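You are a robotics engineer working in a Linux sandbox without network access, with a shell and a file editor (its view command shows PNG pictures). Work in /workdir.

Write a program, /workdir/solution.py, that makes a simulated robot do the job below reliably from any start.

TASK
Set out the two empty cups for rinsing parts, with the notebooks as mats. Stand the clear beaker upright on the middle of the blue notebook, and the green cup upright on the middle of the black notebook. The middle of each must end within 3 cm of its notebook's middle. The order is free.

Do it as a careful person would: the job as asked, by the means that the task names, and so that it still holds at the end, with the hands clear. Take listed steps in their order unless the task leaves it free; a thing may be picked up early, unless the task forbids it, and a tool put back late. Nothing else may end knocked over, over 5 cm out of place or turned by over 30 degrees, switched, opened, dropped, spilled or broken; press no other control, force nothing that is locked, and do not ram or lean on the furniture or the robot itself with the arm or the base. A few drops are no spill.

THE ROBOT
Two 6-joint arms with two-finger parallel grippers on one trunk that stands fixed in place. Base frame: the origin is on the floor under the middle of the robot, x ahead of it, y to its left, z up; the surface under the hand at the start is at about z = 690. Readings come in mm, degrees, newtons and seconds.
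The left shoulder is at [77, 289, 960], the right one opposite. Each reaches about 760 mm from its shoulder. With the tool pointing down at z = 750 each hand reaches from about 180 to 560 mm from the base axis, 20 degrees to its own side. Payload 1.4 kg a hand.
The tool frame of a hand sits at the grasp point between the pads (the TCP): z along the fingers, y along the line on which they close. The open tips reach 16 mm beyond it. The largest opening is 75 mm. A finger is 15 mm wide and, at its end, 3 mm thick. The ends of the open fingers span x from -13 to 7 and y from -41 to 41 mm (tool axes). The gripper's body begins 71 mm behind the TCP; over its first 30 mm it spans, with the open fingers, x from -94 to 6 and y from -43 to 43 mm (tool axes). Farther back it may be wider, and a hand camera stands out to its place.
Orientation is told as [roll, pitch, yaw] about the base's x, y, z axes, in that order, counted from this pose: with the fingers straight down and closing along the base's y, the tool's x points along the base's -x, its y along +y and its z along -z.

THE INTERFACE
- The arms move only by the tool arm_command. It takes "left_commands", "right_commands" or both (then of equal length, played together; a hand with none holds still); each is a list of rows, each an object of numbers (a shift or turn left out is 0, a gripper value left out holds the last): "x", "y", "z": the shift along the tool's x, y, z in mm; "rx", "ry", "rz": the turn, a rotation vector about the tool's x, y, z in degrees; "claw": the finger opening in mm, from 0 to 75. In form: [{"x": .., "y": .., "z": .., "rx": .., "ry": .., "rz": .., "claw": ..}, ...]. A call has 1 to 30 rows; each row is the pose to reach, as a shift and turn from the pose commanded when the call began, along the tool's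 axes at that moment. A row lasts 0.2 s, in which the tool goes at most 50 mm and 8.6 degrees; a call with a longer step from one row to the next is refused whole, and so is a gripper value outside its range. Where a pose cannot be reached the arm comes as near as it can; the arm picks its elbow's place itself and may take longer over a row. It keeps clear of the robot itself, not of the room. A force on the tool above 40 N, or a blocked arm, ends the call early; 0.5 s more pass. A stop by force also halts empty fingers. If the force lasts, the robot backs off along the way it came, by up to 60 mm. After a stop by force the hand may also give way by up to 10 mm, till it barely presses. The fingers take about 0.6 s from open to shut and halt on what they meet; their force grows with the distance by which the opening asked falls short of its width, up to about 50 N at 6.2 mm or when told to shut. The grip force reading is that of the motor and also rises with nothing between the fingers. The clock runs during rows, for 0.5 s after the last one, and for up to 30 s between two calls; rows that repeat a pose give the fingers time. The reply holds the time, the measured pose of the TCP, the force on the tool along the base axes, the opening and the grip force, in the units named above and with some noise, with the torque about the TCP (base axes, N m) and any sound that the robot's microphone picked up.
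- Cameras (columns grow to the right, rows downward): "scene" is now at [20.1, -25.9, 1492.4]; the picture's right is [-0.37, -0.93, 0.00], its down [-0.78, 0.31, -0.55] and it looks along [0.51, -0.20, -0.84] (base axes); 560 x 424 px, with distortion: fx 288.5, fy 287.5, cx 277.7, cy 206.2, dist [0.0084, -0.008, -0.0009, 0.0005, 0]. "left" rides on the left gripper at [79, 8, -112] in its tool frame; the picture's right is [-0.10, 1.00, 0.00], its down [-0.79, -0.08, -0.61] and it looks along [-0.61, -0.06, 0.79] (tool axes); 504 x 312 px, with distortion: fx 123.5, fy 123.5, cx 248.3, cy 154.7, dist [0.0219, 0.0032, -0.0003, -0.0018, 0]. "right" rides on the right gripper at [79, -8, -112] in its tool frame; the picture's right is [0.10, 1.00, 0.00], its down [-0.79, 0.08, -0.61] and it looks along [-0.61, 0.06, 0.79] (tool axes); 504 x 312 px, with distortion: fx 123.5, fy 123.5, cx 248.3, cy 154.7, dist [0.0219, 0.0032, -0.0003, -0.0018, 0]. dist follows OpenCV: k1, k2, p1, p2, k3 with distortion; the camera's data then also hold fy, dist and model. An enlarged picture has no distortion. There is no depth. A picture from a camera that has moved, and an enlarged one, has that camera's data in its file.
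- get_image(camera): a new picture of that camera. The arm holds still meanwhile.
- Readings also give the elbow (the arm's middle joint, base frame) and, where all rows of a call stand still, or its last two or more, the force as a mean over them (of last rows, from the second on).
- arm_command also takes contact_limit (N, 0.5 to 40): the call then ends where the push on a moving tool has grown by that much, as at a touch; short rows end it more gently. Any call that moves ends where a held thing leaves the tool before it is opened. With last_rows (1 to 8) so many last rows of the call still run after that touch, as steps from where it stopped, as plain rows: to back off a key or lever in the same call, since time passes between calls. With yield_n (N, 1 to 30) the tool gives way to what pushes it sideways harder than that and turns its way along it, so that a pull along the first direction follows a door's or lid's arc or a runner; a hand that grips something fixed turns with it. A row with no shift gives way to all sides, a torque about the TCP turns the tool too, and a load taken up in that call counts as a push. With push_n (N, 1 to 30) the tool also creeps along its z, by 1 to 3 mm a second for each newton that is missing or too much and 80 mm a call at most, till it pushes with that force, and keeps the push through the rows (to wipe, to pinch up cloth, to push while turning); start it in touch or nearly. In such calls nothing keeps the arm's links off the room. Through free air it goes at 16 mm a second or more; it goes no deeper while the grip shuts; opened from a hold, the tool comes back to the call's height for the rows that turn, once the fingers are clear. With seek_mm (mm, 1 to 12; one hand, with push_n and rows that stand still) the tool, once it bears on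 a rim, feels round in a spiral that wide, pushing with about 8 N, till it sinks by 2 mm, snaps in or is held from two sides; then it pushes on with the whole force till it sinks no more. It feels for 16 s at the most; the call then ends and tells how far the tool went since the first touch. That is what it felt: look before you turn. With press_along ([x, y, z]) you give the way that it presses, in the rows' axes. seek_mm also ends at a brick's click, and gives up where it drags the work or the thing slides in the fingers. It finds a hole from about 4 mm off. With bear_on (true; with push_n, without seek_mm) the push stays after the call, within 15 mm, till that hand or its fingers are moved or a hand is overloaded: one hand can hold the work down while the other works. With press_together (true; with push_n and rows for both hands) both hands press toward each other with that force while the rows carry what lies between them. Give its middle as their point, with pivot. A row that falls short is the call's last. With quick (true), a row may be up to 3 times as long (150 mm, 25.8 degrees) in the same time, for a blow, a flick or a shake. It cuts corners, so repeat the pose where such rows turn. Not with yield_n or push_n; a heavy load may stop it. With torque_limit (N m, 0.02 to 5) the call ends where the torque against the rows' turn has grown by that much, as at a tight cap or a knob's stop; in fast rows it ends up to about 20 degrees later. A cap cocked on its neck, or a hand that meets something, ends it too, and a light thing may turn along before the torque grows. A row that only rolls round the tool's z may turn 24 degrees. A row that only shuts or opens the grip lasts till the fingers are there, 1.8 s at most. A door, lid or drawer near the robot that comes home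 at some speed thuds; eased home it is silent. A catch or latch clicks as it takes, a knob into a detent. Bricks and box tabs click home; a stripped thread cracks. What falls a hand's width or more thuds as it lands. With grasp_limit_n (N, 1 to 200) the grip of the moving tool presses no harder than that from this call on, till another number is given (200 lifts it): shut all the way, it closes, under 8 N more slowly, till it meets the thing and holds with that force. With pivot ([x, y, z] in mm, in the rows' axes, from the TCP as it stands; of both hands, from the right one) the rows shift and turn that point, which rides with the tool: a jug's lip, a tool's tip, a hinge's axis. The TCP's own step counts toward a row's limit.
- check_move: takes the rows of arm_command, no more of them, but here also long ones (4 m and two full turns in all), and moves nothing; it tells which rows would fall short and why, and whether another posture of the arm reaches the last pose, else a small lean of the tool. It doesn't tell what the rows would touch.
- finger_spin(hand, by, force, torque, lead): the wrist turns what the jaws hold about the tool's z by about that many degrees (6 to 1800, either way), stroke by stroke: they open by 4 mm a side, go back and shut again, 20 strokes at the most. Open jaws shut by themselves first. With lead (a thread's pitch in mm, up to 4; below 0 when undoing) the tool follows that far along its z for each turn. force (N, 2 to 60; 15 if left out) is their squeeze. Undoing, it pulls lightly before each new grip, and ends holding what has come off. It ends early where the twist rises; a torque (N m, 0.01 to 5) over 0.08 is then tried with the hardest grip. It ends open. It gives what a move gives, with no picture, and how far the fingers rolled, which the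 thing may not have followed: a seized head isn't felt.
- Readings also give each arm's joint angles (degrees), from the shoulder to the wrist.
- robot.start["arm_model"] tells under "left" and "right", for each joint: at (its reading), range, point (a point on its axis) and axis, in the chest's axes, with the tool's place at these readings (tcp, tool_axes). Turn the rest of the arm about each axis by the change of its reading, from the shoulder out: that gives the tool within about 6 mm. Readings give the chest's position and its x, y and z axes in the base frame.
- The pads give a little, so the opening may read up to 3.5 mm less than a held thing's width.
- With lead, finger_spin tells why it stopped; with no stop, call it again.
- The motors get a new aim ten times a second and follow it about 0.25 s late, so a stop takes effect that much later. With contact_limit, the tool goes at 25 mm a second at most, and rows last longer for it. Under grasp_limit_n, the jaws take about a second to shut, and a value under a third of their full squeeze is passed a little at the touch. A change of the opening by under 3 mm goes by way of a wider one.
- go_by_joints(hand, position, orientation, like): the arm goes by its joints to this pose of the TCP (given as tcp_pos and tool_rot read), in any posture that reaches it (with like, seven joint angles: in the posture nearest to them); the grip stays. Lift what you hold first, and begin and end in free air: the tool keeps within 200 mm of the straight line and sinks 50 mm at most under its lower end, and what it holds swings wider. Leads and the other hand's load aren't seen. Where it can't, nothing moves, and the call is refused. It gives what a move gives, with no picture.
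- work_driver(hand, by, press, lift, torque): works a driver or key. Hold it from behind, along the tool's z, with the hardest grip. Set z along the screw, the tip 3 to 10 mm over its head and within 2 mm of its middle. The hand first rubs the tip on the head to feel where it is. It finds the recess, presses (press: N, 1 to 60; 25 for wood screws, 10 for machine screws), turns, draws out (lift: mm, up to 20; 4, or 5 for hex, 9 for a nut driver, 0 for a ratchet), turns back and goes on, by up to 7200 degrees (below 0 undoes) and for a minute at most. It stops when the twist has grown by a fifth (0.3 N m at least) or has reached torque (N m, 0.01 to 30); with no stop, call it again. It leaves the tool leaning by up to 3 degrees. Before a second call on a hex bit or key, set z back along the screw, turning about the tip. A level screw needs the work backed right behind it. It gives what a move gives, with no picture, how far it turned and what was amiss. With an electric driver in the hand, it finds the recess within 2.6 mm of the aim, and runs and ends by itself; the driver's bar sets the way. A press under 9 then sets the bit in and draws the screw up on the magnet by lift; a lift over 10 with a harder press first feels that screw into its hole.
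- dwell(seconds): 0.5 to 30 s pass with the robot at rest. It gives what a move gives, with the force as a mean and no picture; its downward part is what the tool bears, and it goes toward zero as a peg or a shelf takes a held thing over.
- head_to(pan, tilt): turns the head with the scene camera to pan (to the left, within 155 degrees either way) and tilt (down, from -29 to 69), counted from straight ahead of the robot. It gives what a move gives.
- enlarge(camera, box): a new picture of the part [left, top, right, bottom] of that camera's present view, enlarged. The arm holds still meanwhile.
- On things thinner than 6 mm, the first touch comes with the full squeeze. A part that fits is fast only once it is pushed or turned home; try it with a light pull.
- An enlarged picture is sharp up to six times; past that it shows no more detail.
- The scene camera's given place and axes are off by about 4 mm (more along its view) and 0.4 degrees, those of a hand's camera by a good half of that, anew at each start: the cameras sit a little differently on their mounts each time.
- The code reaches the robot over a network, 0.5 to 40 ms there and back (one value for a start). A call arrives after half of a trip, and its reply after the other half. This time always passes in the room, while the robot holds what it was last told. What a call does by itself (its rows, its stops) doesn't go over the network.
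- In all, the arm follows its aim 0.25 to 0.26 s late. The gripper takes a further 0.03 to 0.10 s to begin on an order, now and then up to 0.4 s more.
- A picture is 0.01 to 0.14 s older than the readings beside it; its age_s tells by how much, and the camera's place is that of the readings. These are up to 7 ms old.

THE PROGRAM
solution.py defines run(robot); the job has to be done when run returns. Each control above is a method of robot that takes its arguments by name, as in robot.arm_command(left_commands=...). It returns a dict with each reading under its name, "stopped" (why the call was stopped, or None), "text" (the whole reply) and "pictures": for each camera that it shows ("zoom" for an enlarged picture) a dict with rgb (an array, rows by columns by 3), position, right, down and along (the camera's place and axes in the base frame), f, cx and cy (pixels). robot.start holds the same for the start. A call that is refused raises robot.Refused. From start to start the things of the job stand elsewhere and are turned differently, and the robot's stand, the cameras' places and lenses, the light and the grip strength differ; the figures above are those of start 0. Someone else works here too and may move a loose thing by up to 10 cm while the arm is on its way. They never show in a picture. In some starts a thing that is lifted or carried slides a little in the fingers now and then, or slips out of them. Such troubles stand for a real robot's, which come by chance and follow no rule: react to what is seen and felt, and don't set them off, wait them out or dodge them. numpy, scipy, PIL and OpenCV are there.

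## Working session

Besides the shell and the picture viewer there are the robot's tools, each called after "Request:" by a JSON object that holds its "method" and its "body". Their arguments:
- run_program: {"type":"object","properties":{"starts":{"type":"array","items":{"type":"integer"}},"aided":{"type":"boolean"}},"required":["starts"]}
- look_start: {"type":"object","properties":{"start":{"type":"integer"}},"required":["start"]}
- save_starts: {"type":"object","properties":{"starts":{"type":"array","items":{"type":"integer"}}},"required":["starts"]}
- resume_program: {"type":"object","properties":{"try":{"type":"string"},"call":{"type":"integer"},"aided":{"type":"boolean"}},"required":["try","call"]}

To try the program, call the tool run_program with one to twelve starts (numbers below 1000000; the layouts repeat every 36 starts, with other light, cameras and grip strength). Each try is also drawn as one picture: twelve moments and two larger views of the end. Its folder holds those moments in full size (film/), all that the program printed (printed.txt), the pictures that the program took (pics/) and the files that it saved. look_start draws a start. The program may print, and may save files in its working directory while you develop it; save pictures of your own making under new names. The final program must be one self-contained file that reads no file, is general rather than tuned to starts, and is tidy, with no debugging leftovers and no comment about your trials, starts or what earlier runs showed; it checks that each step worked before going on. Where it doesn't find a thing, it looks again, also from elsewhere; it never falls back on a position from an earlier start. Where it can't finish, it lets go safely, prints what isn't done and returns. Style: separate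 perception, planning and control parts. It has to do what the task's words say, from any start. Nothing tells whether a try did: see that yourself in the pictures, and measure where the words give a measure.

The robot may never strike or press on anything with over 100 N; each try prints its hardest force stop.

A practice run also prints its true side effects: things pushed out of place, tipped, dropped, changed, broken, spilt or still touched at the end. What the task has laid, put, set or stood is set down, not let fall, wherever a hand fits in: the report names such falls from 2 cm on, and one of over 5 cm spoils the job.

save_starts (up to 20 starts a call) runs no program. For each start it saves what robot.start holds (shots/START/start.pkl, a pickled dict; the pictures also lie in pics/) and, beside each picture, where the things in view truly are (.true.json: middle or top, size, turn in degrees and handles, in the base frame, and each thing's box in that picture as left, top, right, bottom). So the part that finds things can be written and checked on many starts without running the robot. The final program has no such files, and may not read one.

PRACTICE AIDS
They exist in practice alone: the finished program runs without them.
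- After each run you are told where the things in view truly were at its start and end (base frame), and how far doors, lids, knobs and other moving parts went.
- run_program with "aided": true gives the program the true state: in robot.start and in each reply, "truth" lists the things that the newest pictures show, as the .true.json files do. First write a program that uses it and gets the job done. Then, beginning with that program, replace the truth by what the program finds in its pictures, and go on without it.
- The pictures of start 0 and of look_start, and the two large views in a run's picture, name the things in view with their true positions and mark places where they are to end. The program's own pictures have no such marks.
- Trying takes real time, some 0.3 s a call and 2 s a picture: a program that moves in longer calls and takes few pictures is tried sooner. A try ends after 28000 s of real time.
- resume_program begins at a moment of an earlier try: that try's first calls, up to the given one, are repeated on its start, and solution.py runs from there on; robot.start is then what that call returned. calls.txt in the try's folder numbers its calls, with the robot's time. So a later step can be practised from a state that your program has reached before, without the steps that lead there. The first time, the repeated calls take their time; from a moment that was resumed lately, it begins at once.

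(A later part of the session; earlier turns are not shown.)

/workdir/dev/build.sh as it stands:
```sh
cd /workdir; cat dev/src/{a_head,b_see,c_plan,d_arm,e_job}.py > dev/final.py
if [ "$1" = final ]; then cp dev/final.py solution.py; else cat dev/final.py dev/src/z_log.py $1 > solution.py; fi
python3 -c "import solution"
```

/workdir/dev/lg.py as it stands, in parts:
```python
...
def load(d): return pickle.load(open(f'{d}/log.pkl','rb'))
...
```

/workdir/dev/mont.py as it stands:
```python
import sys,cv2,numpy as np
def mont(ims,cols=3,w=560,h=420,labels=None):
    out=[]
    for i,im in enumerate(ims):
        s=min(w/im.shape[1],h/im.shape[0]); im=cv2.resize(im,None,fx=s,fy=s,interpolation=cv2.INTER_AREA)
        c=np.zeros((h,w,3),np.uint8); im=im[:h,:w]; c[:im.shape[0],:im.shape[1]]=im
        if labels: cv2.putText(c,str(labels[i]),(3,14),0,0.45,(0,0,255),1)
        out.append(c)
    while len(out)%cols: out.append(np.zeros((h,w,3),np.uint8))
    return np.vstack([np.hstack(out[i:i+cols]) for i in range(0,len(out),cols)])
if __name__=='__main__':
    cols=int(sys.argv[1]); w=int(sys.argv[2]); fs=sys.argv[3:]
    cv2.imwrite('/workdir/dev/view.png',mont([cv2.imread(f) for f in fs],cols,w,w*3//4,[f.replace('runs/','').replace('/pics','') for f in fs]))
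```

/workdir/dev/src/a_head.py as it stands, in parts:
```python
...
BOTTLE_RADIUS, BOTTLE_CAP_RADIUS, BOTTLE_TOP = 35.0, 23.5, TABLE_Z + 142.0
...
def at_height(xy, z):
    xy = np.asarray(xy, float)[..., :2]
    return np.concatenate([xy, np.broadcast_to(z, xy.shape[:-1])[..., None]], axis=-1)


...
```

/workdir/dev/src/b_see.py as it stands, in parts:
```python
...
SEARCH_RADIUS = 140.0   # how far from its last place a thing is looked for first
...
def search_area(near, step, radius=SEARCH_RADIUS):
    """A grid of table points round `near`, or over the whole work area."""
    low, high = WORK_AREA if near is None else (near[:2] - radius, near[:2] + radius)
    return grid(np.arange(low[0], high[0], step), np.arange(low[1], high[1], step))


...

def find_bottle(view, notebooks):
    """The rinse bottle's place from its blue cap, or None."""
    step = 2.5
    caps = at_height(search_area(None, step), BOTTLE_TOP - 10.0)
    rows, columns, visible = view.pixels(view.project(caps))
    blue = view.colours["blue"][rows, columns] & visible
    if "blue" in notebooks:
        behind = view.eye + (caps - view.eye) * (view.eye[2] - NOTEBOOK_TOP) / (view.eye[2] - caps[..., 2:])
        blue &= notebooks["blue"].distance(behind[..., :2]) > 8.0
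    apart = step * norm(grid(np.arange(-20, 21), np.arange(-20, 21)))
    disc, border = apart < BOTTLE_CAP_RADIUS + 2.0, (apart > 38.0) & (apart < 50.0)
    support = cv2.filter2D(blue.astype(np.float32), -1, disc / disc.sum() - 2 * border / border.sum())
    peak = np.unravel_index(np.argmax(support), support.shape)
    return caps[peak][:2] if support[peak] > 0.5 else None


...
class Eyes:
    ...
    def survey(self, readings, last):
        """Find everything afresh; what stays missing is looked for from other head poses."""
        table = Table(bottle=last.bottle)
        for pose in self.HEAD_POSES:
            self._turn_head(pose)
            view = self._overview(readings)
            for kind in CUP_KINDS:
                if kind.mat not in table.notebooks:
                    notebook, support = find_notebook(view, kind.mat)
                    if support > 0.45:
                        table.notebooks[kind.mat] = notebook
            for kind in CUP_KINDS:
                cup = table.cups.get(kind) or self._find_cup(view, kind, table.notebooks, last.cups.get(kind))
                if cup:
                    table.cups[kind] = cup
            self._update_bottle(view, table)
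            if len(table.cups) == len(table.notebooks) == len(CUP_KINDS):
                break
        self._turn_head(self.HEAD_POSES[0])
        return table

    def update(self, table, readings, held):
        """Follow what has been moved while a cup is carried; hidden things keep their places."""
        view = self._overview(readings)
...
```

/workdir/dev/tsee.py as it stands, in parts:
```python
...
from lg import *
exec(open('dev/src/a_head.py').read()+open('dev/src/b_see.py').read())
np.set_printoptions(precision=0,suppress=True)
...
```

```bash
cd /workdir; cat runs/007_start1/out.txt; ls runs/007_start1; cat dev/lg.py
```

```text
survey 11 c:408,-145,737/0,0 g:416,3,728/0,0 blue:730,-320 black:590,0 bot:512,-548
PLAN clear beaker right 54 -1 cost 25
  sight -6,1,-9 lean -1,-1 q 0.60
   15 home_in aim 415,-171,809 lag 2,-1,2 gap 50.1 400,-139,737 tilt 0
  sight 2,1,-3 lean 3,1 q 0.76
   18 home_in aim 417,-168,762 lag -1,-2,0 gap 50.1 400,-139,737 tilt 0
   19 home_in aim 420,-167,763 lag 1,-1,2 gap 50.1 400,-139,737 tilt 0
   20 set_jaws aim 420,-167,763 lag 1,-1,2 gap 7.7 404,-139,738 tilt 0
   21 _hold_at aim 419,-169,790 lag -3,-1,-6 gap 7.7 397,-141,756 tilt 1
update 24 c:408,-145,760/0,0 g:417,3,729/-1,1 blue:730,-320 black:590,0 bot:512,-548
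  sight 2,3,-4 lean 6,4 q 0.47
   27 _hold_at aim 518,-231,790 lag -6,1,-3 gap 6.8 506,-196,758 tilt 4
update 30 c:515,-203,760/0,0 g:417,3,729/-1,0 blue:730,-320 black:590,0 bot:390,572
  sight 7,5,-4 lean 6,3 q 0.60
   33 _hold_at aim 619,-290,803 lag -5,1,-3 gap 6.8 615,-255,771 tilt 4
update 36 c:623,-262,772/0,0 g:417,3,728/-1,0 blue:730,-320 black:590,0 bot:390,572
  sight 0,2,-2 lean -2,-1 q 0.67
   39 _hold_at aim 722,-348,803 lag -5,2,-3 gap 6.8 722,-314,770 tilt 3
update 42 c:730,-320,772/0,0 g:417,3,728/0,0 blue:730,-320 black:590,0 bot:430,585
  sight 10,2,-4 lean 7,0 q 0.62
   45 touch_down aim 722,-348,799 lag -5,3,-3 gap 6.8 721,-314,765 tilt 3
   46 touch_down aim 722,-348,795 lag -5,1,-3 gap 6.8 721,-315,761 tilt 3
   47 touch_down aim 722,-348,791 lag -3,1,2 gap 6.8 724,-315,763 tilt 3
   48 touch_down aim 722,-348,787 lag -4,1,2 gap 6.8 724,-315,759 tilt 3
   49 touch_down aim 722,-348,783 lag -3,1,1 gap 6.8 724,-315,754 tilt 3
   50 touch_down aim 722,-348,779 lag -2,1,4 gap 6.8 725,-315,753 tilt 4
   51 touch_down aim 722,-348,775 lag -1,1,8 gap 6.8 727,-315,753 tilt 4
   52 touch_down aim 722,-348,771 lag 1,1,12 gap 6.8 729,-315,753 tilt 5
   53 touch_down aim 722,-348,780 lag 1,1,4 gap 6.8 729,-315,753 tilt 5
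   54 set_jaws aim 722,-348,780 lag 1,1,4 gap 49.7 731,-317,750 tilt 0
   55 _let_go aim 722,-348,835 lag -3,1,-13 gap 49.7 731,-317,750 tilt 0
survey 64 c:744,-322,750/0,0 g:416,3,728/0,0 blue:728,-320 black:590,0 bot:512,-548
PLAN green cup left 35 -1 cost 8
  sight -14,-14,13 lean 1,6 q 0.87
   68 home_in aim 378,-37,805 lag 2,3,0 gap 50.1 408,7,728 tilt 0
  sight -2,1,2 lean 1,6 q 0.86
   71 home_in aim 375,-41,769 lag 3,-1,5 gap 50.1 408,7,728 tilt 0
   72 home_in aim 375,-37,763 lag 2,-2,5 gap 50.1 408,7,728 tilt 0
   73 set_jaws aim 375,-37,763 lag 1,-1,3 gap 5.2 410,3,729 tilt 2
   74 _hold_at aim 378,-39,791 lag -5,4,-10 gap 5.2 406,8,743 tilt 3
   75 _hold_at aim 378,-39,798 lag -3,3,-10 gap 5.2 407,7,750 tilt 3
update 78 c:744,-321,751/-1,0 g:416,3,750/0,0 blue:728,-320 black:590,0 bot:512,-548
  sight -2,5,-1 lean -1,3 q 0.82
   81 _hold_at aim 468,-42,804 lag -2,-1,1 gap 4.7 496,-5,767 tilt 4
update 84 c:744,-321,751/-1,0 g:503,1,763/0,0 blue:728,-320 black:590,0 bot:512,-548
  sight 0,1,3 lean -4,6 q 0.80
   87 _hold_at aim 557,-45,804 lag -2,-1,3 gap 4.7 579,-7,769 tilt 4
update 90 c:744,-320,751/-1,0 g:590,0,763/0,0 blue:728,-320 black:590,0 bot:512,-548
  sight 1,1,5 lean -4,5 q 0.67
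   93 touch_down aim 557,-45,800 lag -2,-1,3 gap 4.7 579,-7,765 tilt 4
   94 touch_down aim 557,-45,796 lag -1,-1,7 gap 4.7 580,-7,765 tilt 4
   95 touch_down aim 557,-45,792 lag -1,-2,7 gap 4.7 580,-7,761 tilt 4
   96 touch_down aim 557,-45,788 lag -1,-1,7 gap 4.7 580,-7,757 tilt 4
   97 touch_down aim 557,-45,784 lag -1,-2,6 gap 4.7 580,-7,752 tilt 4
   98 touch_down aim 557,-45,780 lag -1,-1,6 gap 4.7 580,-7,748 tilt 4
   99 touch_down aim 557,-45,776 lag -2,-1,4 gap 4.7 579,-6,743 tilt 4
   100 touch_down aim 557,-45,772 lag -1,-1,8 gap 4.7 580,-7,743 tilt 4
   101 touch_down aim 557,-45,768 lag 1,-2,12 gap 4.7 582,-8,743 tilt 4
   102 touch_down aim 557,-45,777 lag 1,-2,4 gap 4.7 582,-8,743 tilt 4
   103 set_jaws aim 557,-45,777 lag 1,-2,4 gap 49.7 582,-9,741 tilt 0
   104 _let_go aim 557,-45,832 lag -3,1,-13 gap 49.7 582,-9,741 tilt 0
survey 113 c:744,-322,750/0,0 g:589,-12,741/0,0 blue:728,-320 black:588,0 bot:512,-548
Done: the clear beaker stands 17 mm from the blue notebook's middle.
Done: the green cup stands 12 mm from the black notebook's middle.
calls.txt
film
film.png
log.pkl
out.txt
pics
printed.txt
solution.py
import pickle,cv2,numpy as np,sys
sys.path.insert(0,'/workdir/dev')
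from mont import mont
def load(d): return pickle.load(open(f'{d}/log.pkl','rb'))
def pic(e):
    p=dict(list(e['reply']['pictures'].values())[0]); p['rgb']=cv2.imdecode(p['rgb'],1); return p
if __name__=='__main__':
    L=load(sys.argv[1]); a,b=int(sys.argv[2]),int(sys.argv[3]); cams=sys.argv[4].split(',')
    idx=[i for i in range(a,min(b+1,len(L))) if L[i]['call']==(sys.argv[5] if len(sys.argv)>5 else 'enlarge') and L[i]['kw']['camera'] in cams]
    cv2.imwrite('/workdir/dev/view.png',mont([pic(L[i])['rgb'][:,:,::-1] for i in idx],4,400,280,idx))
```

```bash
cd /workdir; cat runs/007_start35/out.txt | cut -c1-170 | grep -v touch_down
```

```text
survey 11 c:476,-210,737/0,0 g:407,-54,728/0,0 blue:610,-355 black:722,-100 bot:492,-590
PLAN clear beaker right 28 1 cost 7
  sight 30,-8,0 lean 1,6 q 0.22
clear beaker: it is not where it was seen
   15 _let_go aim 470,-180,888 lag -3,0,-8 gap 50.1 561,-214,737 tilt 0
survey 24 c:559,-215,737/0,0 g:407,-54,728/0,0 blue:610,-355 black:722,-100 bot:492,-590
PLAN clear beaker right 28 1 cost 5
  sight 6,7,5 lean -3,0 q 0.86
   28 home_in aim 559,-179,811 lag 3,0,9 gap 50.1 561,-214,737 tilt 0
  sight -1,1,-1 lean -3,0 q 0.88
   31 home_in aim 557,-177,764 lag 3,1,8 gap 50.1 561,-214,737 tilt 0
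   32 set_jaws aim 557,-177,764 lag 3,0,6 gap 6.2 564,-216,740 tilt 4
   33 _hold_at aim 560,-177,806 lag -8,-2,-14 gap 6.2 555,-218,761 tilt 5
   34 _hold_at aim 560,-177,816 lag -8,-2,-15 gap 5.2 556,-218,760 tilt 4
update 37 c:559,-215,770/0,0 g:408,-55,729/-2,1 blue:610,-355 black:722,-100 bot:492,-590
  sight -5,-1,-7 lean -1,3 q 0.61
   40 _hold_at aim 592,-251,808 lag -4,2,-1 gap 5.1 588,-284,766 tilt 3
update 43 c:586,-290,772/0,0 g:408,-55,729/-3,1 blue:610,-355 black:722,-100 bot:492,-590
  sight -1,2,-4 lean -3,3 q 0.64
   46 _hold_at aim 620,-317,808 lag -3,3,0 gap 5.1 613,-347,767 tilt 3
update 49 c:610,-355,772/0,0 g:408,-55,729/-2,1 blue:610,-355 black:722,-100 bot:492,-590
  sight -1,4,-3 lean -2,4 q 0.66
   61 set_jaws aim 620,-317,789 lag 0,2,3 gap 50.1 618,-348,750 tilt 0
   62 _let_go aim 620,-317,844 lag -3,2,-12 gap 50.1 618,-348,750 tilt 0
survey 71 c:614,-348,750/0,0 g:407,-57,728/0,0 blue:610,-355 black:722,-100 bot:492,-590
PLAN green cup right 54 -1 cost 28
  sight 3,14,6 lean -1,1 q 0.92
   75 home_in aim 430,-70,805 lag -2,-2,0 gap 50.1 409,-52,728 tilt 0
  sight -1,0,0 lean -1,0 q 0.94
   78 home_in aim 434,-68,764 lag -1,-1,2 gap 50.1 409,-52,728 tilt 0
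   79 set_jaws aim 434,-68,764 lag 0,-1,2 gap 5.3 414,-46,730 tilt 4
   80 _hold_at aim 432,-70,792 lag -1,-1,-5 gap 5.3 411,-47,750 tilt 4
update 83 c:613,-348,751/1,1 g:407,-57,750/0,0 blue:610,-355 black:722,-100 bot:492,-590
  sight 3,5,-4 lean 2,0 q 0.75
   86 _hold_at aim 529,-89,793 lag -3,1,2 gap 5.2 513,-58,757 tilt 4
update 89 c:613,-348,751/1,1 g:511,-71,751/-1,-1 blue:610,-355 black:722,-100 bot:492,-590
  sight 3,6,3 lean 1,-1 q 0.75
   92 _hold_at aim 628,-106,806 lag -4,2,1 gap 5.2 617,-71,769 tilt 4
update 95 c:613,-348,751/1,1 g:616,-86,764/-3,-1 blue:610,-355 black:722,-100 bot:498,-600
  sight 1,5,3 lean -2,-3 q 0.75
   98 _hold_at aim 727,-122,807 lag -2,3,4 gap 4.8 727,-84,771 tilt 9
update 101 c:613,-348,751/1,1 g:720,-100,765/-4,0 blue:610,-355 black:722,-100 bot:492,-590
  sight 1,4,6 lean -11,-5 q 0.83
   114 set_jaws aim 727,-122,782 lag 0,3,4 gap 49.8 733,-88,741 tilt 0
   115 _let_go aim 727,-122,837 lag -4,1,-14 gap 49.8 733,-88,741 tilt 0
survey 124 c:614,-348,750/0,0 g:726,-93,741/0,0 blue:610,-355 black:720,-100 bot:492,-590
Done: the clear beaker stands 8 mm from the blue notebook's middle.
Done: the green cup stands 10 mm from the black notebook's middle.
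```

```bash
cd /workdir; python3 - <<'E'
import re
p='dev/src/b_see.py'; s=open(p).read()
s=s.replace('''def find_bottle(view, notebooks):
    """The rinse bottle's place from its blue cap, or None."""
    step = 2.5
    caps = at_height(search_area(None, step), BOTTLE_TOP - 10.0)''','''def find_bottle(view, notebooks, last):
    """The rinse bottle's place from its blue cap; while that is hidden, its `last` place."""
    step = 2.5
    caps = at_height(search_area(last, step, SEARCH_RADIUS + 50.0), BOTTLE_TOP - 10.0)''')
s=s.replace("return caps[peak][:2] if support[peak] > 0.5 else None","return caps[peak][:2] if support[peak] > 0.5 else last")
s=s.replace('''            self._update_bottle(view, table)
''','''            table.bottle = find_bottle(view, table.notebooks, table.bottle)
''')
s=s.replace('''        self._update_bottle(view, table)

    @staticmethod
    def _update_bottle(view, table):
        bottle = find_bottle(view, table.notebooks)
        if bottle is not None:
            table.bottle = bottle
''','''        table.bottle = find_bottle(view, table.notebooks, table.bottle)
''')
open(p,'w').write(s)
E
bash dev/build.sh
```

```text
(no output)
```

Request:
{"method": "run_program", "body": {"starts": [8,9,10,11,14,15,16,17,18,19,20,21], "aided": true}}

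```text
start 8: the program ran to its end; ended at 111 s after 107 calls; force stops 0; side effects: none; picture: runs/008_start8/film.png
truly, at the start (base frame, mm): lab beaker middle [361.0, -214.0, 737.0], turned -96.0 degrees; log book middle [527.0, -194.0, 696.0], turned 180.0 degrees; scrap cup middle [445.0, 104.0, 728.0], turned 66.0 degrees; notebook middle [618.0, 112.0, 696.0], turned 163.0 degrees; rinse bottle cap middle [400.0, -441.0, 819.0], turned -90.0 degrees; rinse bottle middle [400.0, -441.0, 758.0], turned -90.0 degrees
truly, at the end (base frame, mm): lab beaker middle [530.0, -180.0, 750.0], turned -116.0 degrees; log book middle [527.0, -194.0, 696.0], turned 180.0 degrees; scrap cup middle [622.0, 107.0, 741.0], turned 102.0 degrees; notebook middle [618.0, 112.0, 696.0], turned 163.0 degrees; rinse bottle cap middle [400.0, -441.0, 819.0], turned -90.0 degrees; rinse bottle middle [400.0, -441.0, 758.0], turned -90.0 degrees; teaching panel stop button middle [456.0, 670.0, 772.0], slid to 0.0 (shut 0.0, open 5.0); teaching panel middle [397.0, 772.0, 730.0], turned -86.0 degrees
truly, parts that move: teaching panel stop button slides from 0 (shut) to 5 (open) mm: 0 at the start, 0 to 0 on the way, 0 at the end; spare teaching panel stop button slides from 0 (shut) to 5 (open) mm: 0 at the start, 0 to 0 on the way, 0 at the end

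start 9: the program ran to its end; ended at 117 s after 109 calls; force stops 0; side effects: none; picture: runs/008_start9/film.png
truly, at the start (base frame, mm): lab beaker middle [394.0, -47.0, 737.0], turned -179.0 degrees; log book middle [491.0, -274.0, 696.0], turned -84.0 degrees; scrap cup middle [395.0, 81.0, 728.0], turned -60.0 degrees; notebook middle [612.0, 150.0, 696.0], turned -25.0 degrees; rinse bottle cap middle [450.0, -420.0, 819.0], turned -90.0 degrees; rinse bottle middle [450.0, -420.0, 758.0], turned -90.0 degrees
truly, at the end (base frame, mm): lab beaker middle [498.0, -273.0, 750.0], turned 173.0 degrees; log book middle [491.0, -274.0, 696.0], turned -84.0 degrees; scrap cup middle [617.0, 137.0, 741.0], turned -24.0 degrees; notebook middle [612.0, 150.0, 696.0], turned -25.0 degrees; rinse bottle cap middle [450.0, -420.0, 819.0], turned -90.0 degrees; rinse bottle middle [450.0, -420.0, 758.0], turned -90.0 degrees; teaching panel stop button middle [506.0, 670.0, 772.0], slid to 0.0 (shut 0.0, open 5.0); teaching panel middle [447.0, 772.0, 730.0], turned -86.0 degrees
truly, parts that move: teaching panel stop button slides from 0 (shut) to 5 (open) mm: 0 at the start, 0 to 0 on the way, 0 at the end; spare teaching panel stop button slides from 0 (shut) to 5 (open) mm: 0 at the start, 0 to 0 on the way, 0 at the end

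start 10: the program ran to its end; ended at 137 s after 135 calls; force stops 0; side effects: none; picture: runs/008_start10/film.png
truly, at the start (base frame, mm): lab beaker middle [423.0, 101.0, 737.0], turned -111.0 degrees; log book middle [639.0, -129.0, 696.0], turned 109.0 degrees; scrap cup middle [391.0, 302.0, 728.0], turned -51.0 degrees; notebook middle [639.0, 287.0, 696.0], turned 171.0 degrees; rinse bottle cap middle [450.0, -291.0, 819.0], turned -90.0 degrees; rinse bottle middle [450.0, -291.0, 758.0], turned -90.0 degrees
truly, at the end (base frame, mm): lab beaker middle [638.0, -119.0, 750.0], turned -149.0 degrees; log book middle [639.0, -129.0, 696.0], turned 109.0 degrees; scrap cup middle [640.0, 291.0, 741.0], turned -106.0 degrees; notebook middle [639.0, 287.0, 696.0], turned 171.0 degrees; rinse bottle cap middle [450.0, -291.0, 819.0], turned -90.0 degrees; teaching panel stop button middle [506.0, 670.0, 772.0], slid to 0.0 (shut 0.0, open 5.0); rinse bottle middle [450.0, -291.0, 758.0], turned -90.0 degrees; teaching panel middle [447.0, 772.0, 730.0], turned -86.0 degrees
truly, parts that move: teaching panel stop button slides from 0 (shut) to 5 (open) mm: 0 at the start, 0 to 0 on the way, 0 at the end; spare teaching panel stop button slides from 0 (shut) to 5 (open) mm: 0 at the start, 0 to 0 on the way, 0 at the end

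start 11: the program ran to its end; ended at 121 s after 121 calls; force stops 0; side effects: none; picture: runs/008_start11/film.png
truly, at the start (base frame, mm): lab beaker middle [365.0, -193.0, 737.0], turned 159.0 degrees; log book middle [625.0, -242.0, 696.0], turned -68.0 degrees; scrap cup middle [345.0, 85.0, 728.0], turned -123.0 degrees; notebook middle [544.0, 114.0, 696.0], turned 59.0 degrees; rinse bottle cap middle [400.0, -404.0, 819.0], turned -90.0 degrees; rinse bottle middle [400.0, -404.0, 758.0], turned -90.0 degrees
truly, at the end (base frame, mm): lab beaker middle [633.0, -239.0, 750.0], turned 155.0 degrees; log book middle [625.0, -242.0, 696.0], turned -68.0 degrees; scrap cup middle [549.0, 106.0, 741.0], turned -89.0 degrees; notebook middle [544.0, 114.0, 696.0], turned 59.0 degrees; rinse bottle cap middle [400.0, -404.0, 819.0], turned -90.0 degrees; rinse bottle middle [400.0, -404.0, 758.0], turned -90.0 degrees; teaching panel stop button middle [457.0, 670.0, 772.0], slid to 0.0 (shut 0.0, open 5.0); teaching panel middle [397.0, 772.0, 730.0], turned -86.0 degrees
truly, parts that move: teaching panel stop button slides from 0 (shut) to 5 (open) mm: 0 at the start, 0 to 0 on the way, 0 at the end; spare teaching panel stop button slides from 0 (shut) to 5 (open) mm: 0 at the start, 0 to 0 on the way, 0 at the end

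start 14: the program ran to its end; ended at 144 s after 132 calls; force stops 0; side effects: none; picture: runs/008_start14/film.png
truly, at the start (base frame, mm): lab beaker middle [395.0, -142.0, 737.0], turned 167.0 degrees; log book middle [690.0, -175.0, 696.0], turned 7.0 degrees; scrap cup middle [424.0, 12.0, 728.0], turned 56.0 degrees; notebook middle [670.0, 113.0, 696.0], turned 145.0 degrees; rinse bottle cap middle [500.0, -430.0, 819.0], turned -90.0 degrees; rinse bottle middle [500.0, -430.0, 758.0], turned -90.0 degrees
truly, at the end (base frame, mm): lab beaker middle [694.0, -156.0, 750.0], turned 174.0 degrees; log book middle [690.0, -175.0, 696.0], turned 7.0 degrees; scrap cup middle [669.0, 112.0, 741.0], turned 93.0 degrees; notebook middle [670.0, 113.0, 696.0], turned 145.0 degrees; rinse bottle cap middle [500.0, -430.0, 819.0], turned -90.0 degrees; rinse bottle middle [500.0, -430.0, 758.0], turned -90.0 degrees; teaching panel stop button middle [557.0, 670.0, 772.0], slid to 0.0 (shut 0.0, open 5.0); teaching panel middle [497.0, 772.0, 730.0], turned -86.0 degrees
truly, parts that move: teaching panel stop button slides from 0 (shut) to 5 (open) mm: 0 at the start, 0 to 0 on the way, 0 at the end; spare teaching panel stop button slides from 0 (shut) to 5 (open) mm: 0 at the start, 0 to 0 on the way, 0 at the end

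start 15: the program ran to its end; ended at 167 s after 162 calls; force stops 0; side effects: none; picture: runs/008_start15/film.png
truly, at the start (base frame, mm): lab beaker middle [399.0, -2.0, 737.0], turned -157.0 degrees; log book middle [627.0, -176.0, 696.0], turned -67.0 degrees; scrap cup middle [399.0, 259.0, 728.0], turned -38.0 degrees; notebook middle [613.0, 105.0, 696.0], turned -5.0 degrees; rinse bottle cap middle [450.0, -319.0, 819.0], turned -90.0 degrees; rinse bottle middle [450.0, -319.0, 758.0], turned -90.0 degrees
truly, at the end (base frame, mm): lab beaker middle [631.0, -183.0, 750.0], turned -179.0 degrees; log book middle [627.0, -176.0, 696.0], turned -67.0 degrees; scrap cup middle [621.0, 110.0, 741.0], turned -88.0 degrees; notebook middle [613.0, 105.0, 696.0], turned -4.0 degrees; rinse bottle cap middle [450.0, -319.0, 819.0], turned -90.0 degrees; teaching panel stop button middle [506.0, 620.0, 772.0], slid to 0.0 (shut 0.0, open 5.0); rinse bottle middle [450.0, -319.0, 758.0], turned -90.0 degrees; teaching panel middle [447.0, 722.0, 730.0], turned -86.0 degrees
truly, parts that move: teaching panel stop button slides from 0 (shut) to 5 (open) mm: 0 at the start, 0 to 0 on the way, 0 at the end; spare teaching panel stop button slides from 0 (shut) to 5 (open) mm: 0 at the start, 0 to 0 on the way, 0 at the end

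start 16: the program ran to its end; ended at 124 s after 118 calls; force stops 0; side effects: none; picture: runs/008_start16/film.png
truly, at the start (base frame, mm): lab beaker middle [367.0, 115.0, 737.0], turned 68.0 degrees; log book middle [607.0, 30.0, 696.0], turned -86.0 degrees; scrap cup middle [354.0, 230.0, 728.0], turned 113.0 degrees; notebook middle [526.0, 245.0, 696.0], turned 4.0 degrees; rinse bottle cap middle [400.0, -201.0, 819.0], turned -90.0 degrees; rinse bottle middle [400.0, -201.0, 758.0], turned -90.0 degrees
truly, at the end (base frame, mm): lab beaker middle [606.0, 15.0, 750.0], turned 79.0 degrees; log book middle [607.0, 30.0, 696.0], turned -86.0 degrees; scrap cup middle [539.0, 239.0, 741.0], turned 131.0 degrees; notebook middle [526.0, 245.0, 696.0], turned 4.0 degrees; teaching panel stop button middle [456.0, 720.0, 772.0], slid to 0.0 (shut 0.0, open 5.0); rinse bottle cap middle [400.0, -201.0, 819.0], turned -90.0 degrees; rinse bottle middle [400.0, -201.0, 758.0], turned -90.0 degrees; teaching panel middle [397.0, 822.0, 730.0], turned -86.0 degrees
truly, parts that move: teaching panel stop button slides from 0 (shut) to 5 (open) mm: 0 at the start, 0 to 0 on the way, 0 at the end; spare teaching panel stop button slides from 0 (shut) to 5 (open) mm: 0 at the start, 0 to 0 on the way, 0 at the end

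start 17: the program ran to its end; ended at 114 s after 111 calls; force stops 0; side effects: none; picture: runs/008_start17/film.png
truly, at the start (base frame, mm): lab beaker middle [313.0, -35.0, 737.0], turned -15.0 degrees; log book middle [517.0, -10.0, 696.0], turned 167.0 degrees; scrap cup middle [308.0, 352.0, 728.0], turned -18.0 degrees; notebook middle [601.0, 290.0, 696.0], turned 156.0 degrees; rinse bottle cap middle [400.0, -217.0, 819.0], turned -90.0 degrees; rinse bottle middle [400.0, -217.0, 758.0], turned -90.0 degrees
truly, at the end (base frame, mm): lab beaker middle [509.0, 6.0, 750.0], turned -44.0 degrees; log book middle [517.0, -10.0, 696.0], turned 167.0 degrees; scrap cup middle [604.0, 293.0, 741.0], turned 4.0 degrees; notebook middle [601.0, 290.0, 696.0], turned 156.0 degrees; teaching panel stop button middle [456.0, 670.0, 772.0], slid to 0.0 (shut 0.0, open 5.0); rinse bottle cap middle [400.0, -217.0, 819.0], turned -90.0 degrees; teaching panel middle [397.0, 772.0, 730.0], turned -86.0 degrees; rinse bottle middle [400.0, -217.0, 758.0], turned -90.0 degrees
truly, parts that move: teaching panel stop button slides from 0 (shut) to 5 (open) mm: 0 at the start, 0 to 0 on the way, 0 at the end; spare teaching panel stop button slides from 0 (shut) to 5 (open) mm: 0 at the start, 0 to 0 on the way, 0 at the end; robot stop box button slides from 0 (shut) to 5 (open) mm: 0 at the start, 0 to 0 on the way, 0 at the end

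start 18: the program ran to its end; ended at 117 s after 113 calls; force stops 0; side effects: none; picture: runs/008_start18/film.png
truly, at the start (base frame, mm): lab beaker middle [355.0, 18.0, 737.0], turned -12.0 degrees; log book middle [657.0, -111.0, 696.0], turned -137.0 degrees; scrap cup middle [441.0, 183.0, 728.0], turned 69.0 degrees; notebook middle [640.0, 303.0, 696.0], turned 15.0 degrees; rinse bottle cap middle [487.0, -320.0, 819.0], turned -90.0 degrees; rinse bottle middle [487.0, -320.0, 758.0], turned -90.0 degrees
truly, at the end (base frame, mm): lab beaker middle [653.0, -100.0, 750.0], turned -52.0 degrees; log book middle [657.0, -111.0, 696.0], turned -137.0 degrees; scrap cup middle [650.0, 293.0, 741.0], turned 137.0 degrees; notebook middle [640.0, 303.0, 696.0], turned 15.0 degrees; rinse bottle cap middle [487.0, -320.0, 819.0], turned -90.0 degrees; teaching panel stop button middle [456.0, 720.0, 772.0], slid to 0.0 (shut 0.0, open 5.0); rinse bottle middle [487.0, -320.0, 758.0], turned -90.0 degrees; teaching panel middle [397.0, 822.0, 730.0], turned -86.0 degrees
truly, parts that move: teaching panel stop button slides from 0 (shut) to 5 (open) mm: 0 at the start, 0 to 0 on the way, 0 at the end; spare teaching panel stop button slides from 0 (shut) to 5 (open) mm: 0 at the start, 0 to 0 on the way, 0 at the end; robot stop box button slides from 0 (shut) to 5 (open) mm: 0 at the start, 0 to 0 on the way, 0 at the end

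start 19: the program ran to its end; ended at 131 s after 120 calls; force stops 0; side effects: none; picture: runs/008_start19/film.png
truly, at the start (base frame, mm): lab beaker middle [323.0, -49.0, 737.0], turned 175.0 degrees; log book middle [577.0, -210.0, 696.0], turned 146.0 degrees; scrap cup middle [391.0, 124.0, 728.0], turned 118.0 degrees; notebook middle [619.0, 90.0, 696.0], turned 47.0 degrees; rinse bottle cap middle [400.0, -410.0, 819.0], turned -90.0 degrees; rinse bottle middle [400.0, -410.0, 758.0], turned -90.0 degrees
truly, at the end (base frame, mm): lab beaker middle [583.0, -218.0, 750.0], turned 156.0 degrees; log book middle [577.0, -210.0, 696.0], turned 146.0 degrees; scrap cup middle [621.0, 88.0, 741.0], turned 175.0 degrees; notebook middle [619.0, 90.0, 696.0], turned 47.0 degrees; rinse bottle cap middle [400.0, -410.0, 819.0], turned -90.0 degrees; rinse bottle middle [400.0, -410.0, 758.0], turned -90.0 degrees; teaching panel stop button middle [457.0, 670.0, 772.0], slid to 0.0 (shut 0.0, open 5.0); teaching panel middle [397.0, 772.0, 730.0], turned -86.0 degrees
truly, parts that move: teaching panel stop button slides from 0 (shut) to 5 (open) mm: 0 at the start, 0 to 0 on the way, 0 at the end; spare teaching panel stop button slides from 0 (shut) to 5 (open) mm: 0 at the start, 0 to 0 on the way, 0 at the end

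start 20: the program ran to its end; ended at 109 s after 107 calls; force stops 0; side effects: none; picture: runs/008_start20/film.png
truly, at the start (base frame, mm): lab beaker middle [424.0, -57.0, 737.0], turned -147.0 degrees; log book middle [601.0, -62.0, 696.0], turned -84.0 degrees; scrap cup middle [429.0, 334.0, 728.0], turned -119.0 degrees; notebook middle [684.0, 331.0, 696.0], turned 148.0 degrees; rinse bottle cap middle [450.0, -256.0, 819.0], turned -90.0 degrees; rinse bottle middle [450.0, -256.0, 758.0], turned -90.0 degrees
truly, at the end (base frame, mm): lab beaker middle [602.0, -56.0, 750.0], turned -156.0 degrees; log book middle [601.0, -62.0, 696.0], turned -84.0 degrees; scrap cup middle [683.0, 332.0, 741.0], turned -90.0 degrees; notebook middle [684.0, 331.0, 696.0], turned 148.0 degrees; rinse bottle cap middle [450.0, -256.0, 819.0], turned -90.0 degrees; teaching panel stop button middle [507.0, 670.0, 772.0], slid to 0.0 (shut 0.0, open 5.0); rinse bottle middle [450.0, -256.0, 758.0], turned -90.0 degrees; teaching panel middle [447.0, 772.0, 730.0], turned -86.0 degrees
truly, parts that move: teaching panel stop button slides from 0 (shut) to 5 (open) mm: 0 at the start, 0 to 0 on the way, 0 at the end; spare teaching panel stop button slides from 0 (shut) to 5 (open) mm: 0 at the start, 0 to 0 on the way, 0 at the end; robot stop box button slides from 0 (shut) to 5 (open) mm: 0 at the start, 0 to 0 on the way, 0 at the end

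start 21: the program ran to its end; ended at 111 s after 106 calls; force stops 0; side effects: none; picture: runs/008_start21/film.png
truly, at the start (base frame, mm): lab beaker middle [398.0, -248.0, 737.0], turned -93.0 degrees; log book middle [617.0, -184.0, 696.0], turned -142.0 degrees; scrap cup middle [394.0, 138.0, 728.0], turned 4.0 degrees; notebook middle [594.0, 138.0, 696.0], turned -23.0 degrees; rinse bottle cap middle [419.0, -420.0, 819.0], turned -90.0 degrees; rinse bottle middle [419.0, -420.0, 758.0], turned -90.0 degrees
truly, at the end (base frame, mm): lab beaker middle [613.0, -186.0, 750.0], turned -79.0 degrees; log book middle [617.0, -184.0, 696.0], turned -142.0 degrees; scrap cup middle [604.0, 129.0, 741.0], turned 29.0 degrees; notebook middle [594.0, 138.0, 696.0], turned -23.0 degrees; rinse bottle cap middle [419.0, -420.0, 819.0], turned -90.0 degrees; rinse bottle middle [419.0, -420.0, 758.0], turned -90.0 degrees; teaching panel stop button middle [507.0, 620.0, 772.0], slid to 0.0 (shut 0.0, open 5.0); teaching panel middle [447.0, 722.0, 730.0], turned -86.0 degrees
truly, parts that move: teaching panel stop button slides from 0 (shut) to 5 (open) mm: 0 at the start, 0 to 0 on the way, 0 at the end; spare teaching panel stop button slides from 0 (shut) to 5 (open) mm: 0 at the start, 0 to 0 on the way, 0 at the end
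```

```bash
cd /workdir; cat > dev/summ.py <<'E'
import sys,glob,pickle,numpy as np
def summ(d):
    L=pickle.load(open(d+'/log.pkl','rb')); out=open(d+'/out.txt').read().split('\n')
    T=L[-1]['truth']; s=d.split('/')[-1]
    if T:
        m=[np.hypot(*(np.array(T[a]['centre'])-T[b]['centre'])[:2]) for a,b in (('lab beaker','log book'),('scrap cup','notebook'))]
        s+=' miss %.0f %.0f z %d %d'%(*m,T['lab beaker']['centre'][2],T['scrap cup']['centre'][2])
    print(s,'t',L[-1]['reply']['t'],'|',' '.join(l.split('stands ')[1].split(' ')[0] if 'stands' in l else l for l in out if l.startswith(('Done','Not done'))))
    cur=None
    for l in out:
        if l.startswith('PLAN'): 
            if cur: print('   ',cur)
            cur=l[5:]+' :'; last=None
        elif cur is not None:
            w=l.split()
            if ' gap ' in l:
                g=w[w.index('gap')+1]; tl=w[-1] if 'tilt' in l else ''
                if float(g)<30 and (last is None or abs(float(g)-last[0])>0.25 or (tl and abs(float(tl)-last[1])>2.5)): cur+=f' [{w[0]} {w[1][:5]} g{g} t{tl}]'; last=(float(g),float(tl or 0))
            elif l.startswith(('clear','green','   [call')): cur+=' <<'+l.strip()[:150]+'>>'
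    if cur: print('   ',cur)
for a in sys.argv[1:]:
    for d in sorted(glob.glob(f'/workdir/runs/{a}*'),key=lambda d:int(d.split('start')[1].split('_')[0])): summ(d)
E
python3 dev/summ.py 008
```

```text
Traceback (most recent call last):
  File "/workdir/dev/summ.py", line 22, in <module>
    for d in sorted(glob.glob(f'/workdir/runs/{a}*'),key=lambda d:int(d.split('start')[1].split('_')[0])): summ(d)
                                                                                                           ~~~~^^^
  File "/workdir/dev/summ.py", line 8, in summ
    print(s,'t',L[-1]['reply']['t'],'|',' '.join(l.split('stands ')[1].split(' ')[0] if 'stands' in l else l for l in out if l.startswith(('Done','Not done'))))
                ~~~~~~~~~~~~~~^^^^^
KeyError: 't'
```

```bash
cd /workdir; sed -i "s/'t',L\[-1\]\['reply'\]\['t'\],/'calls',len(L),/" dev/summ.py; python3 dev/summ.py 008
```

```text
008_start8 miss 14 6 z 750 741 calls 108 | 12 8
    clear beaker right 20 -1 cost 5 : [19 set_j g5.6 t4]
    green cup left 28 1 cost 8 : [67 set_j g4.5 t5]
008_start9 miss 7 14 z 750 741 calls 110 | 7 13
    green cup left 28 1 cost 8 : [20 set_j g5.3 t3] [27 _hold g5.0 t4]
    clear beaker right 20 1 cost 7 : [68 set_j g6.2 t5]
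008_start10 miss 10 4 z 750 741 calls 136 | 5 3
    clear beaker right 35 -1 cost 14 : [20 set_j g6.0 t4]
    green cup left 28 -1 cost 8 : <<green cup: it is not where it was seen>>
    green cup left 28 -1 cost 9 : [88 set_j g4.8 t5] [101 _hold g4.8 t8]
008_start11 miss 9 9 z 750 741 calls 122 | 7 11
    clear beaker right 28 1 cost 9 : [19 set_j g6.3 t3] [32 _hold g6.0 t3]
    green cup left 20 1 cost 6 : [72 set_j g5.5 t6]
008_start14 miss 19 1 z 750 741 calls 133 | 17 3
    clear beaker right 42 1 cost 18 : [19 set_j g8.2 t3]
    green cup left 42 1 cost 14 : <<green cup: it is not where it was seen>>
    green cup left 42 1 cost 15 : [85 set_j g5.1 t4]
008_start15 miss 8 9 z 750 741 calls 163 | 6 9
    clear beaker right 28 1 cost 10 : [20 set_j g5.6 t5] [49 touch g5.3 t5]
    clear beaker right 28 1 cost 3 : [75 set_j g6.5 t3] [77 _hold g7.2 t4] [83 _hold g6.2 t4]
    green cup left 28 -1 cost 9 : [117 set_j g4.5 t4]
008_start16 miss 15 14 z 750 741 calls 119 | 11 11
    green cup left 20 1 cost 6 : <<green cup: it is not where it was seen>>
    clear beaker left 35 1 cost 11 : [32 set_j g6.0 t2] [39 _hold g5.7 t3] [51 touch g5.2 t5]
    green cup left 20 1 cost 5 : [78 set_j g4.7 t5]
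008_start17 miss 18 4 z 750 741 calls 112 | 13 3
    clear beaker right 20 -1 cost 6 : [19 set_j g6.5 t5] [46 touch g6.2 t6]
    green cup left 20 1 cost 9 : [66 set_j g4.9 t4]
008_start18 miss 12 14 z 750 741 calls 114 | 8 14
    clear beaker right 42 -1 cost 16 : [19 set_j g6.7 t3]
    green cup left 28 1 cost 8 : [73 set_j g4.3 t4]
008_start19 miss 10 3 z 750 741 calls 121 | 12 2
    clear beaker right 20 1 cost 9 : <<clear beaker: it is not where it was seen>>
    clear beaker right 20 1 cost 7 : [32 set_j g7.0 t5]
    green cup left 28 1 cost 9 : [80 set_j g5.1 t4] [93 _hold g5.1 t8]
008_start20 miss 6 1 z 750 741 calls 108 | 8 1
    clear beaker right 35 1 cost 8 : [19 set_j g6.5 t2]
    green cup left 35 1 cost 12 : [67 set_j g5.7 t3]
008_start21 miss 4 13 z 750 741 calls 107 | 2 12
    clear beaker right 28 -1 cost 8 : [19 set_j g6.7 t5]
    green cup left 28 1 cost 7 : [66 set_j g4.6 t4]
```

```bash
cd /workdir; for s in 10 14 16 19; do echo == $s; grep -B3 -A3 "not where" runs/008_start$s/out.txt | cut -c1-140; done; echo; sed -n 1,45p runs/008_start15/out.txt | cut -c1-140
```

```text
== 10
survey 67 c:643,-115,750/0,0 g:392,308,728/0,0 blue:645,-120 black:640,295 bot:458,-290
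PLAN green cup left 28 -1 cost 8
  sight -20,41,-8 lean 7,-1 q 0.85
green cup: it is not where it was seen
   71 _let_go aim 393,273,869 lag -2,0,-5 gap 50.0 362,350,728 tilt 0
survey 80 c:643,-115,750/0,0 g:362,356,728/0,0 blue:645,-120 black:640,295 bot:458,-290
PLAN green cup left 28 -1 cost 9
== 14
survey 64 c:684,-156,750/0,0 g:418,10,728/0,0 blue:685,-172 black:660,112 bot:495,-430
PLAN green cup left 42 1 cost 14
  sight 16,-49,-6 lean -2,8 q 0.57
green cup: it is not where it was seen
   68 _let_go aim 441,36,873 lag -2,2,-8 gap 49.9 434,-49,728 tilt 0
survey 77 c:684,-156,750/0,0 g:428,-51,728/0,0 blue:685,-172 black:660,112 bot:495,-430
PLAN green cup left 42 1 cost 15
== 16
survey 11 c:367,116,737/0,0 g:352,229,728/0,0 blue:602,28 black:525,245 bot:400,-200
PLAN green cup left 20 1 cost 6
  sight -15,-16,-7 lean -4,-5 q 0.16
green cup: it is not where it was seen
   15 _let_go aim 361,262,867 lag -3,1,-5 gap 49.9 359,304,728 tilt 0
survey 24 c:367,116,737/0,0 g:357,302,728/0,0 blue:602,28 black:525,245 bot:400,-200
PLAN clear beaker left 35 1 cost 11
== 19
survey 11 c:318,-47,737/0,0 g:388,125,728/0,0 blue:570,-205 black:615,92 bot:398,-408
PLAN clear beaker right 20 1 cost 9
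  sight 27,14,27 lean -2,2 q 0.25
clear beaker: it is not where it was seen
   15 _let_go aim 297,-25,886 lag -3,-1,-6 gap 50.0 381,-105,737 tilt 0
survey 24 c:376,-102,737/0,0 g:388,125,728/0,0 blue:570,-205 black:615,92 bot:398,-408
PLAN clear beaker right 20 1 cost 7

survey 11 c:391,-3,737/0,0 g:391,257,728/0,0 blue:618,-178 black:608,105 bot:448,-318
PLAN clear beaker right 28 1 cost 10
  sight -10,-36,3 lean -4,0 q 0.71
   15 home_in aim 361,-17,809 lag -3,1,-3 gap 50.1 386,-55,737 tilt 0
  sight -1,-5,4 lean -4,-2 q 0.78
   18 home_in aim 364,-21,777 lag 1,2,5 gap 50.1 386,-55,737 tilt 0
   19 home_in aim 360,-22,770 lag 1,1,4 gap 50.1 386,-55,737 tilt 0
   20 set_jaws aim 360,-22,770 lag 0,1,3 gap 5.6 389,-55,740 tilt 5
   21 _hold_at aim 361,-20,798 lag -6,-4,-10 gap 5.6 383,-60,755 tilt 5
   22 _hold_at aim 361,-20,804 lag -5,-5,-10 gap 5.6 384,-60,760 tilt 5
update 25 c:391,-3,760/0,0 g:391,257,728/-1,0 blue:618,-178 black:608,105 bot:448,-318
  sight -7,-2,3 lean -5,3 q 0.69
   28 _hold_at aim 443,-74,798 lag -5,0,-1 gap 5.5 459,-111,762 tilt 5
update 31 c:466,-61,760/0,0 g:391,257,728/-1,0 blue:618,-178 black:608,105 bot:448,-318
  sight -5,2,5 lean -7,3 q 0.64
   34 _hold_at aim 525,-130,811 lag -4,2,-1 gap 5.5 534,-167,775 tilt 5
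update 37 c:542,-119,772/0,0 g:391,257,728/-1,0 blue:618,-178 black:608,105 bot:448,-318
  sight -5,4,5 lean -6,3 q 0.64
   40 _hold_at aim 607,-187,811 lag -4,2,-1 gap 5.5 608,-225,776 tilt 5
update 43 c:618,-178,772/0,0 g:391,257,728/0,0 blue:618,-178 black:608,105 bot:448,-318
  sight -6,4,6 lean -4,5 q 0.61
   46 touch_down aim 607,-187,807 lag -4,2,1 gap 5.5 608,-225,773 tilt 5
   47 touch_down aim 607,-187,803 lag -4,1,1 gap 5.5 608,-225,770 tilt 5
   48 touch_down aim 607,-187,799 lag -2,1,4 gap 5.5 610,-225,769 tilt 5
   49 touch_down aim 607,-187,795 lag -2,1,3 gap 5.3 610,-225,763 tilt 5
   50 touch_down aim 607,-187,791 lag -1,1,3 gap 5.3 611,-225,760 tilt 5
   51 touch_down aim 607,-187,787 lag -2,1,3 gap 5.3 610,-225,756 tilt 5
   52 touch_down aim 607,-187,783 lag -2,1,5 gap 5.3 610,-225,753 tilt 5
   53 touch_down aim 607,-187,779 lag -2,1,8 gap 5.3 611,-225,753 tilt 5
   54 touch_down aim 607,-187,775 lag -1,1,12 gap 5.3 611,-225,753 tilt 5
   55 touch_down aim 607,-187,784 lag -1,1,4 gap 5.3 611,-225,753 tilt 5
   56 set_jaws aim 607,-187,784 lag -1,1,4 gap 50.4 611,-226,750 tilt 0
   57 _let_go aim 607,-187,839 lag -4,0,-12 gap 50.4 611,-226,750 tilt 0
survey 66 c:602,-223,750/0,0 g:391,257,728/0,0 blue:618,-175 black:608,105 bot:448,-318
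PLAN clear beaker right 28 1 cost 3
  sight 7,5,7 lean -4,1 q 0.90
   70 home_in aim 610,-187,823 lag 1,-2,-1 gap 50.4 611,-226,750 tilt 0
  sight -2,2,1 lean -4,1 q 0.80
   73 home_in aim 609,-184,790 lag 4,-2,9 gap 50.4 611,-226,750 tilt 0
   74 home_in aim 607,-184,780 lag 3,-2,8 gap 50.4 611,-226,750 tilt 0
   75 set_jaws aim 607,-184,780 lag 2,-1,6 gap 6.5 610,-226,752 tilt 3
   76 _hold_at aim 610,-186,810 lag -7,-3,-16 gap 6.5 603,-228,761 tilt 5
   77 _hold_at aim 610,-186,823 lag -7,-3,-17 gap 7.2 603,-227,771 tilt 4
update 80 c:602,-223,772/0,0 g:391,257,728/-1,0 blue:618,-175 black:608,105 bot:448,-318
  sight -9,1,2 lean -3,5 q 0.65
```

```bash
cd /workdir; cat > dev/slides.py <<'E'
import sys,glob,numpy as np
for a in sys.argv[1:]:
  for d in sorted(glob.glob(f'/workdir/runs/{a}*'),key=lambda d:int(d.split('start')[1].split('_')[0])):
    last=None; first=False
    for l in open(d+'/out.txt'):
        w=l.split()
        if l.startswith('PLAN'): print('\n',d.split('/')[-1],w[1],w[3],w[4],end=': '); first=True; last=None
        if l.startswith('  sight') and first: print('S',w[1],w[-1],end=' | '); first=False
        if ' gap ' in l and 'tilt' in l and w[1]!='touch_down':
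            v=lambda s:np.array(list(map(float,s.split(','))))
            g=float(w[7]); hz=v(w[3])[2]+v(w[5])[2]; cz=v(w[8])[2]
            if g<30:
                if last is None: last=cz-hz
                print('%d'%(cz-hz-last),end=' ')
E
python3 dev/slides.py 007 008
```

```text
 007_start1 clear right 54: S -6,1,-9 0.60 | 0 -1 -2 -2 -3 
 007_start1 green left 35: S -14,-14,13 0.87 | 0 -1 -1 -1 -1 
 007_start30 clear right 54: S 1,2,-1 0.75 | 0 -1 -20 -20 -21 -22 
 007_start30 green right 54: S 1,4,2 0.96 | 0 -2 -2 -2 -2 
 007_start35 clear right 28: S 30,-8,0 0.22 | 
 007_start35 clear right 28: S 6,7,5 0.86 | 0 -1 -11 -11 -11 
 007_start35 green right 54: S 3,14,6 0.92 | 0 -1 -2 -2 -4 
 008_start8 clear right 20: S -9,3,3 0.86 | 0 -1 0 0 
 008_start8 green left 28: S -10,-6,-4 0.89 | 0 -1 -1 -1 
 008_start9 green left 28: S 3,-12,1 0.93 | 0 -1 -1 -1 
 008_start9 clear right 20: S 0,2,-2 0.89 | 0 -1 -1 1 1 
 008_start10 clear right 35: S -7,-3,6 0.93 | 0 -1 -1 0 2 3 
 008_start10 green left 28: S -20,41,-8 0.85 | 
 008_start10 green left 28: S 0,-5,-11 0.91 | 0 0 2 3 3 
 008_start11 clear right 28: S 1,1,0 0.87 | 0 -1 -1 -2 -3 
 008_start11 green left 20: S 4,-14,0 0.98 | 0 0 1 0 0 -1 
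 008_start14 clear right 42: S 5,11,4 0.83 | 0 1 1 0 -1 
 008_start14 green left 42: S 16,-49,-6 0.57 | 
 008_start14 green left 42: S 7,2,-1 0.94 | 0 0 -1 0 1 0 
 008_start15 clear right 28: S -10,-36,3 0.71 | 0 0 -1 -2 -2 -1 
 008_start15 clear right 28: S 7,5,7 0.90 | 0 1 -1 -1 
 008_start15 green left 28: S 13,-4,1 0.92 | 0 -1 -1 -3 -3 
 008_start16 green left 20: S -15,-16,-7 0.16 | 
 008_start16 clear left 35: S -2,-5,7 0.86 | 0 -1 0 -1 
 008_start16 green left 20: S 7,-2,6 0.91 | 0 0 1 0 
 008_start17 clear right 20: S 0,15,-1 0.91 | 0 -1 0 -1 
 008_start17 green left 20: S 3,10,-2 0.95 | 0 0 0 0 -1 
 008_start18 clear right 42: S 7,7,4 0.82 | 0 -1 -1 0 1 0 
 008_start18 green left 28: S 10,-9,4 0.94 | 0 1 0 0 
 008_start19 clear right 20: S 27,14,27 0.25 | 
 008_start19 clear right 20: S 9,-6,4 0.88 | 0 -1 2 2 
 008_start19 green left 28: S 3,1,-8 0.92 | 0 0 2 3 
 008_start20 clear right 35: S 1,7,1 0.86 | 0 -1 -1 -1 -2 
 008_start20 green left 35: S 2,2,4 0.90 | 0 0 -1 -2 
 008_start21 clear right 28: S -6,1,-2 0.80 | 0 0 -1 -2 
 008_start21 green left 28: S -2,-1,3 0.85 | 0 -1 -1 -1 
```

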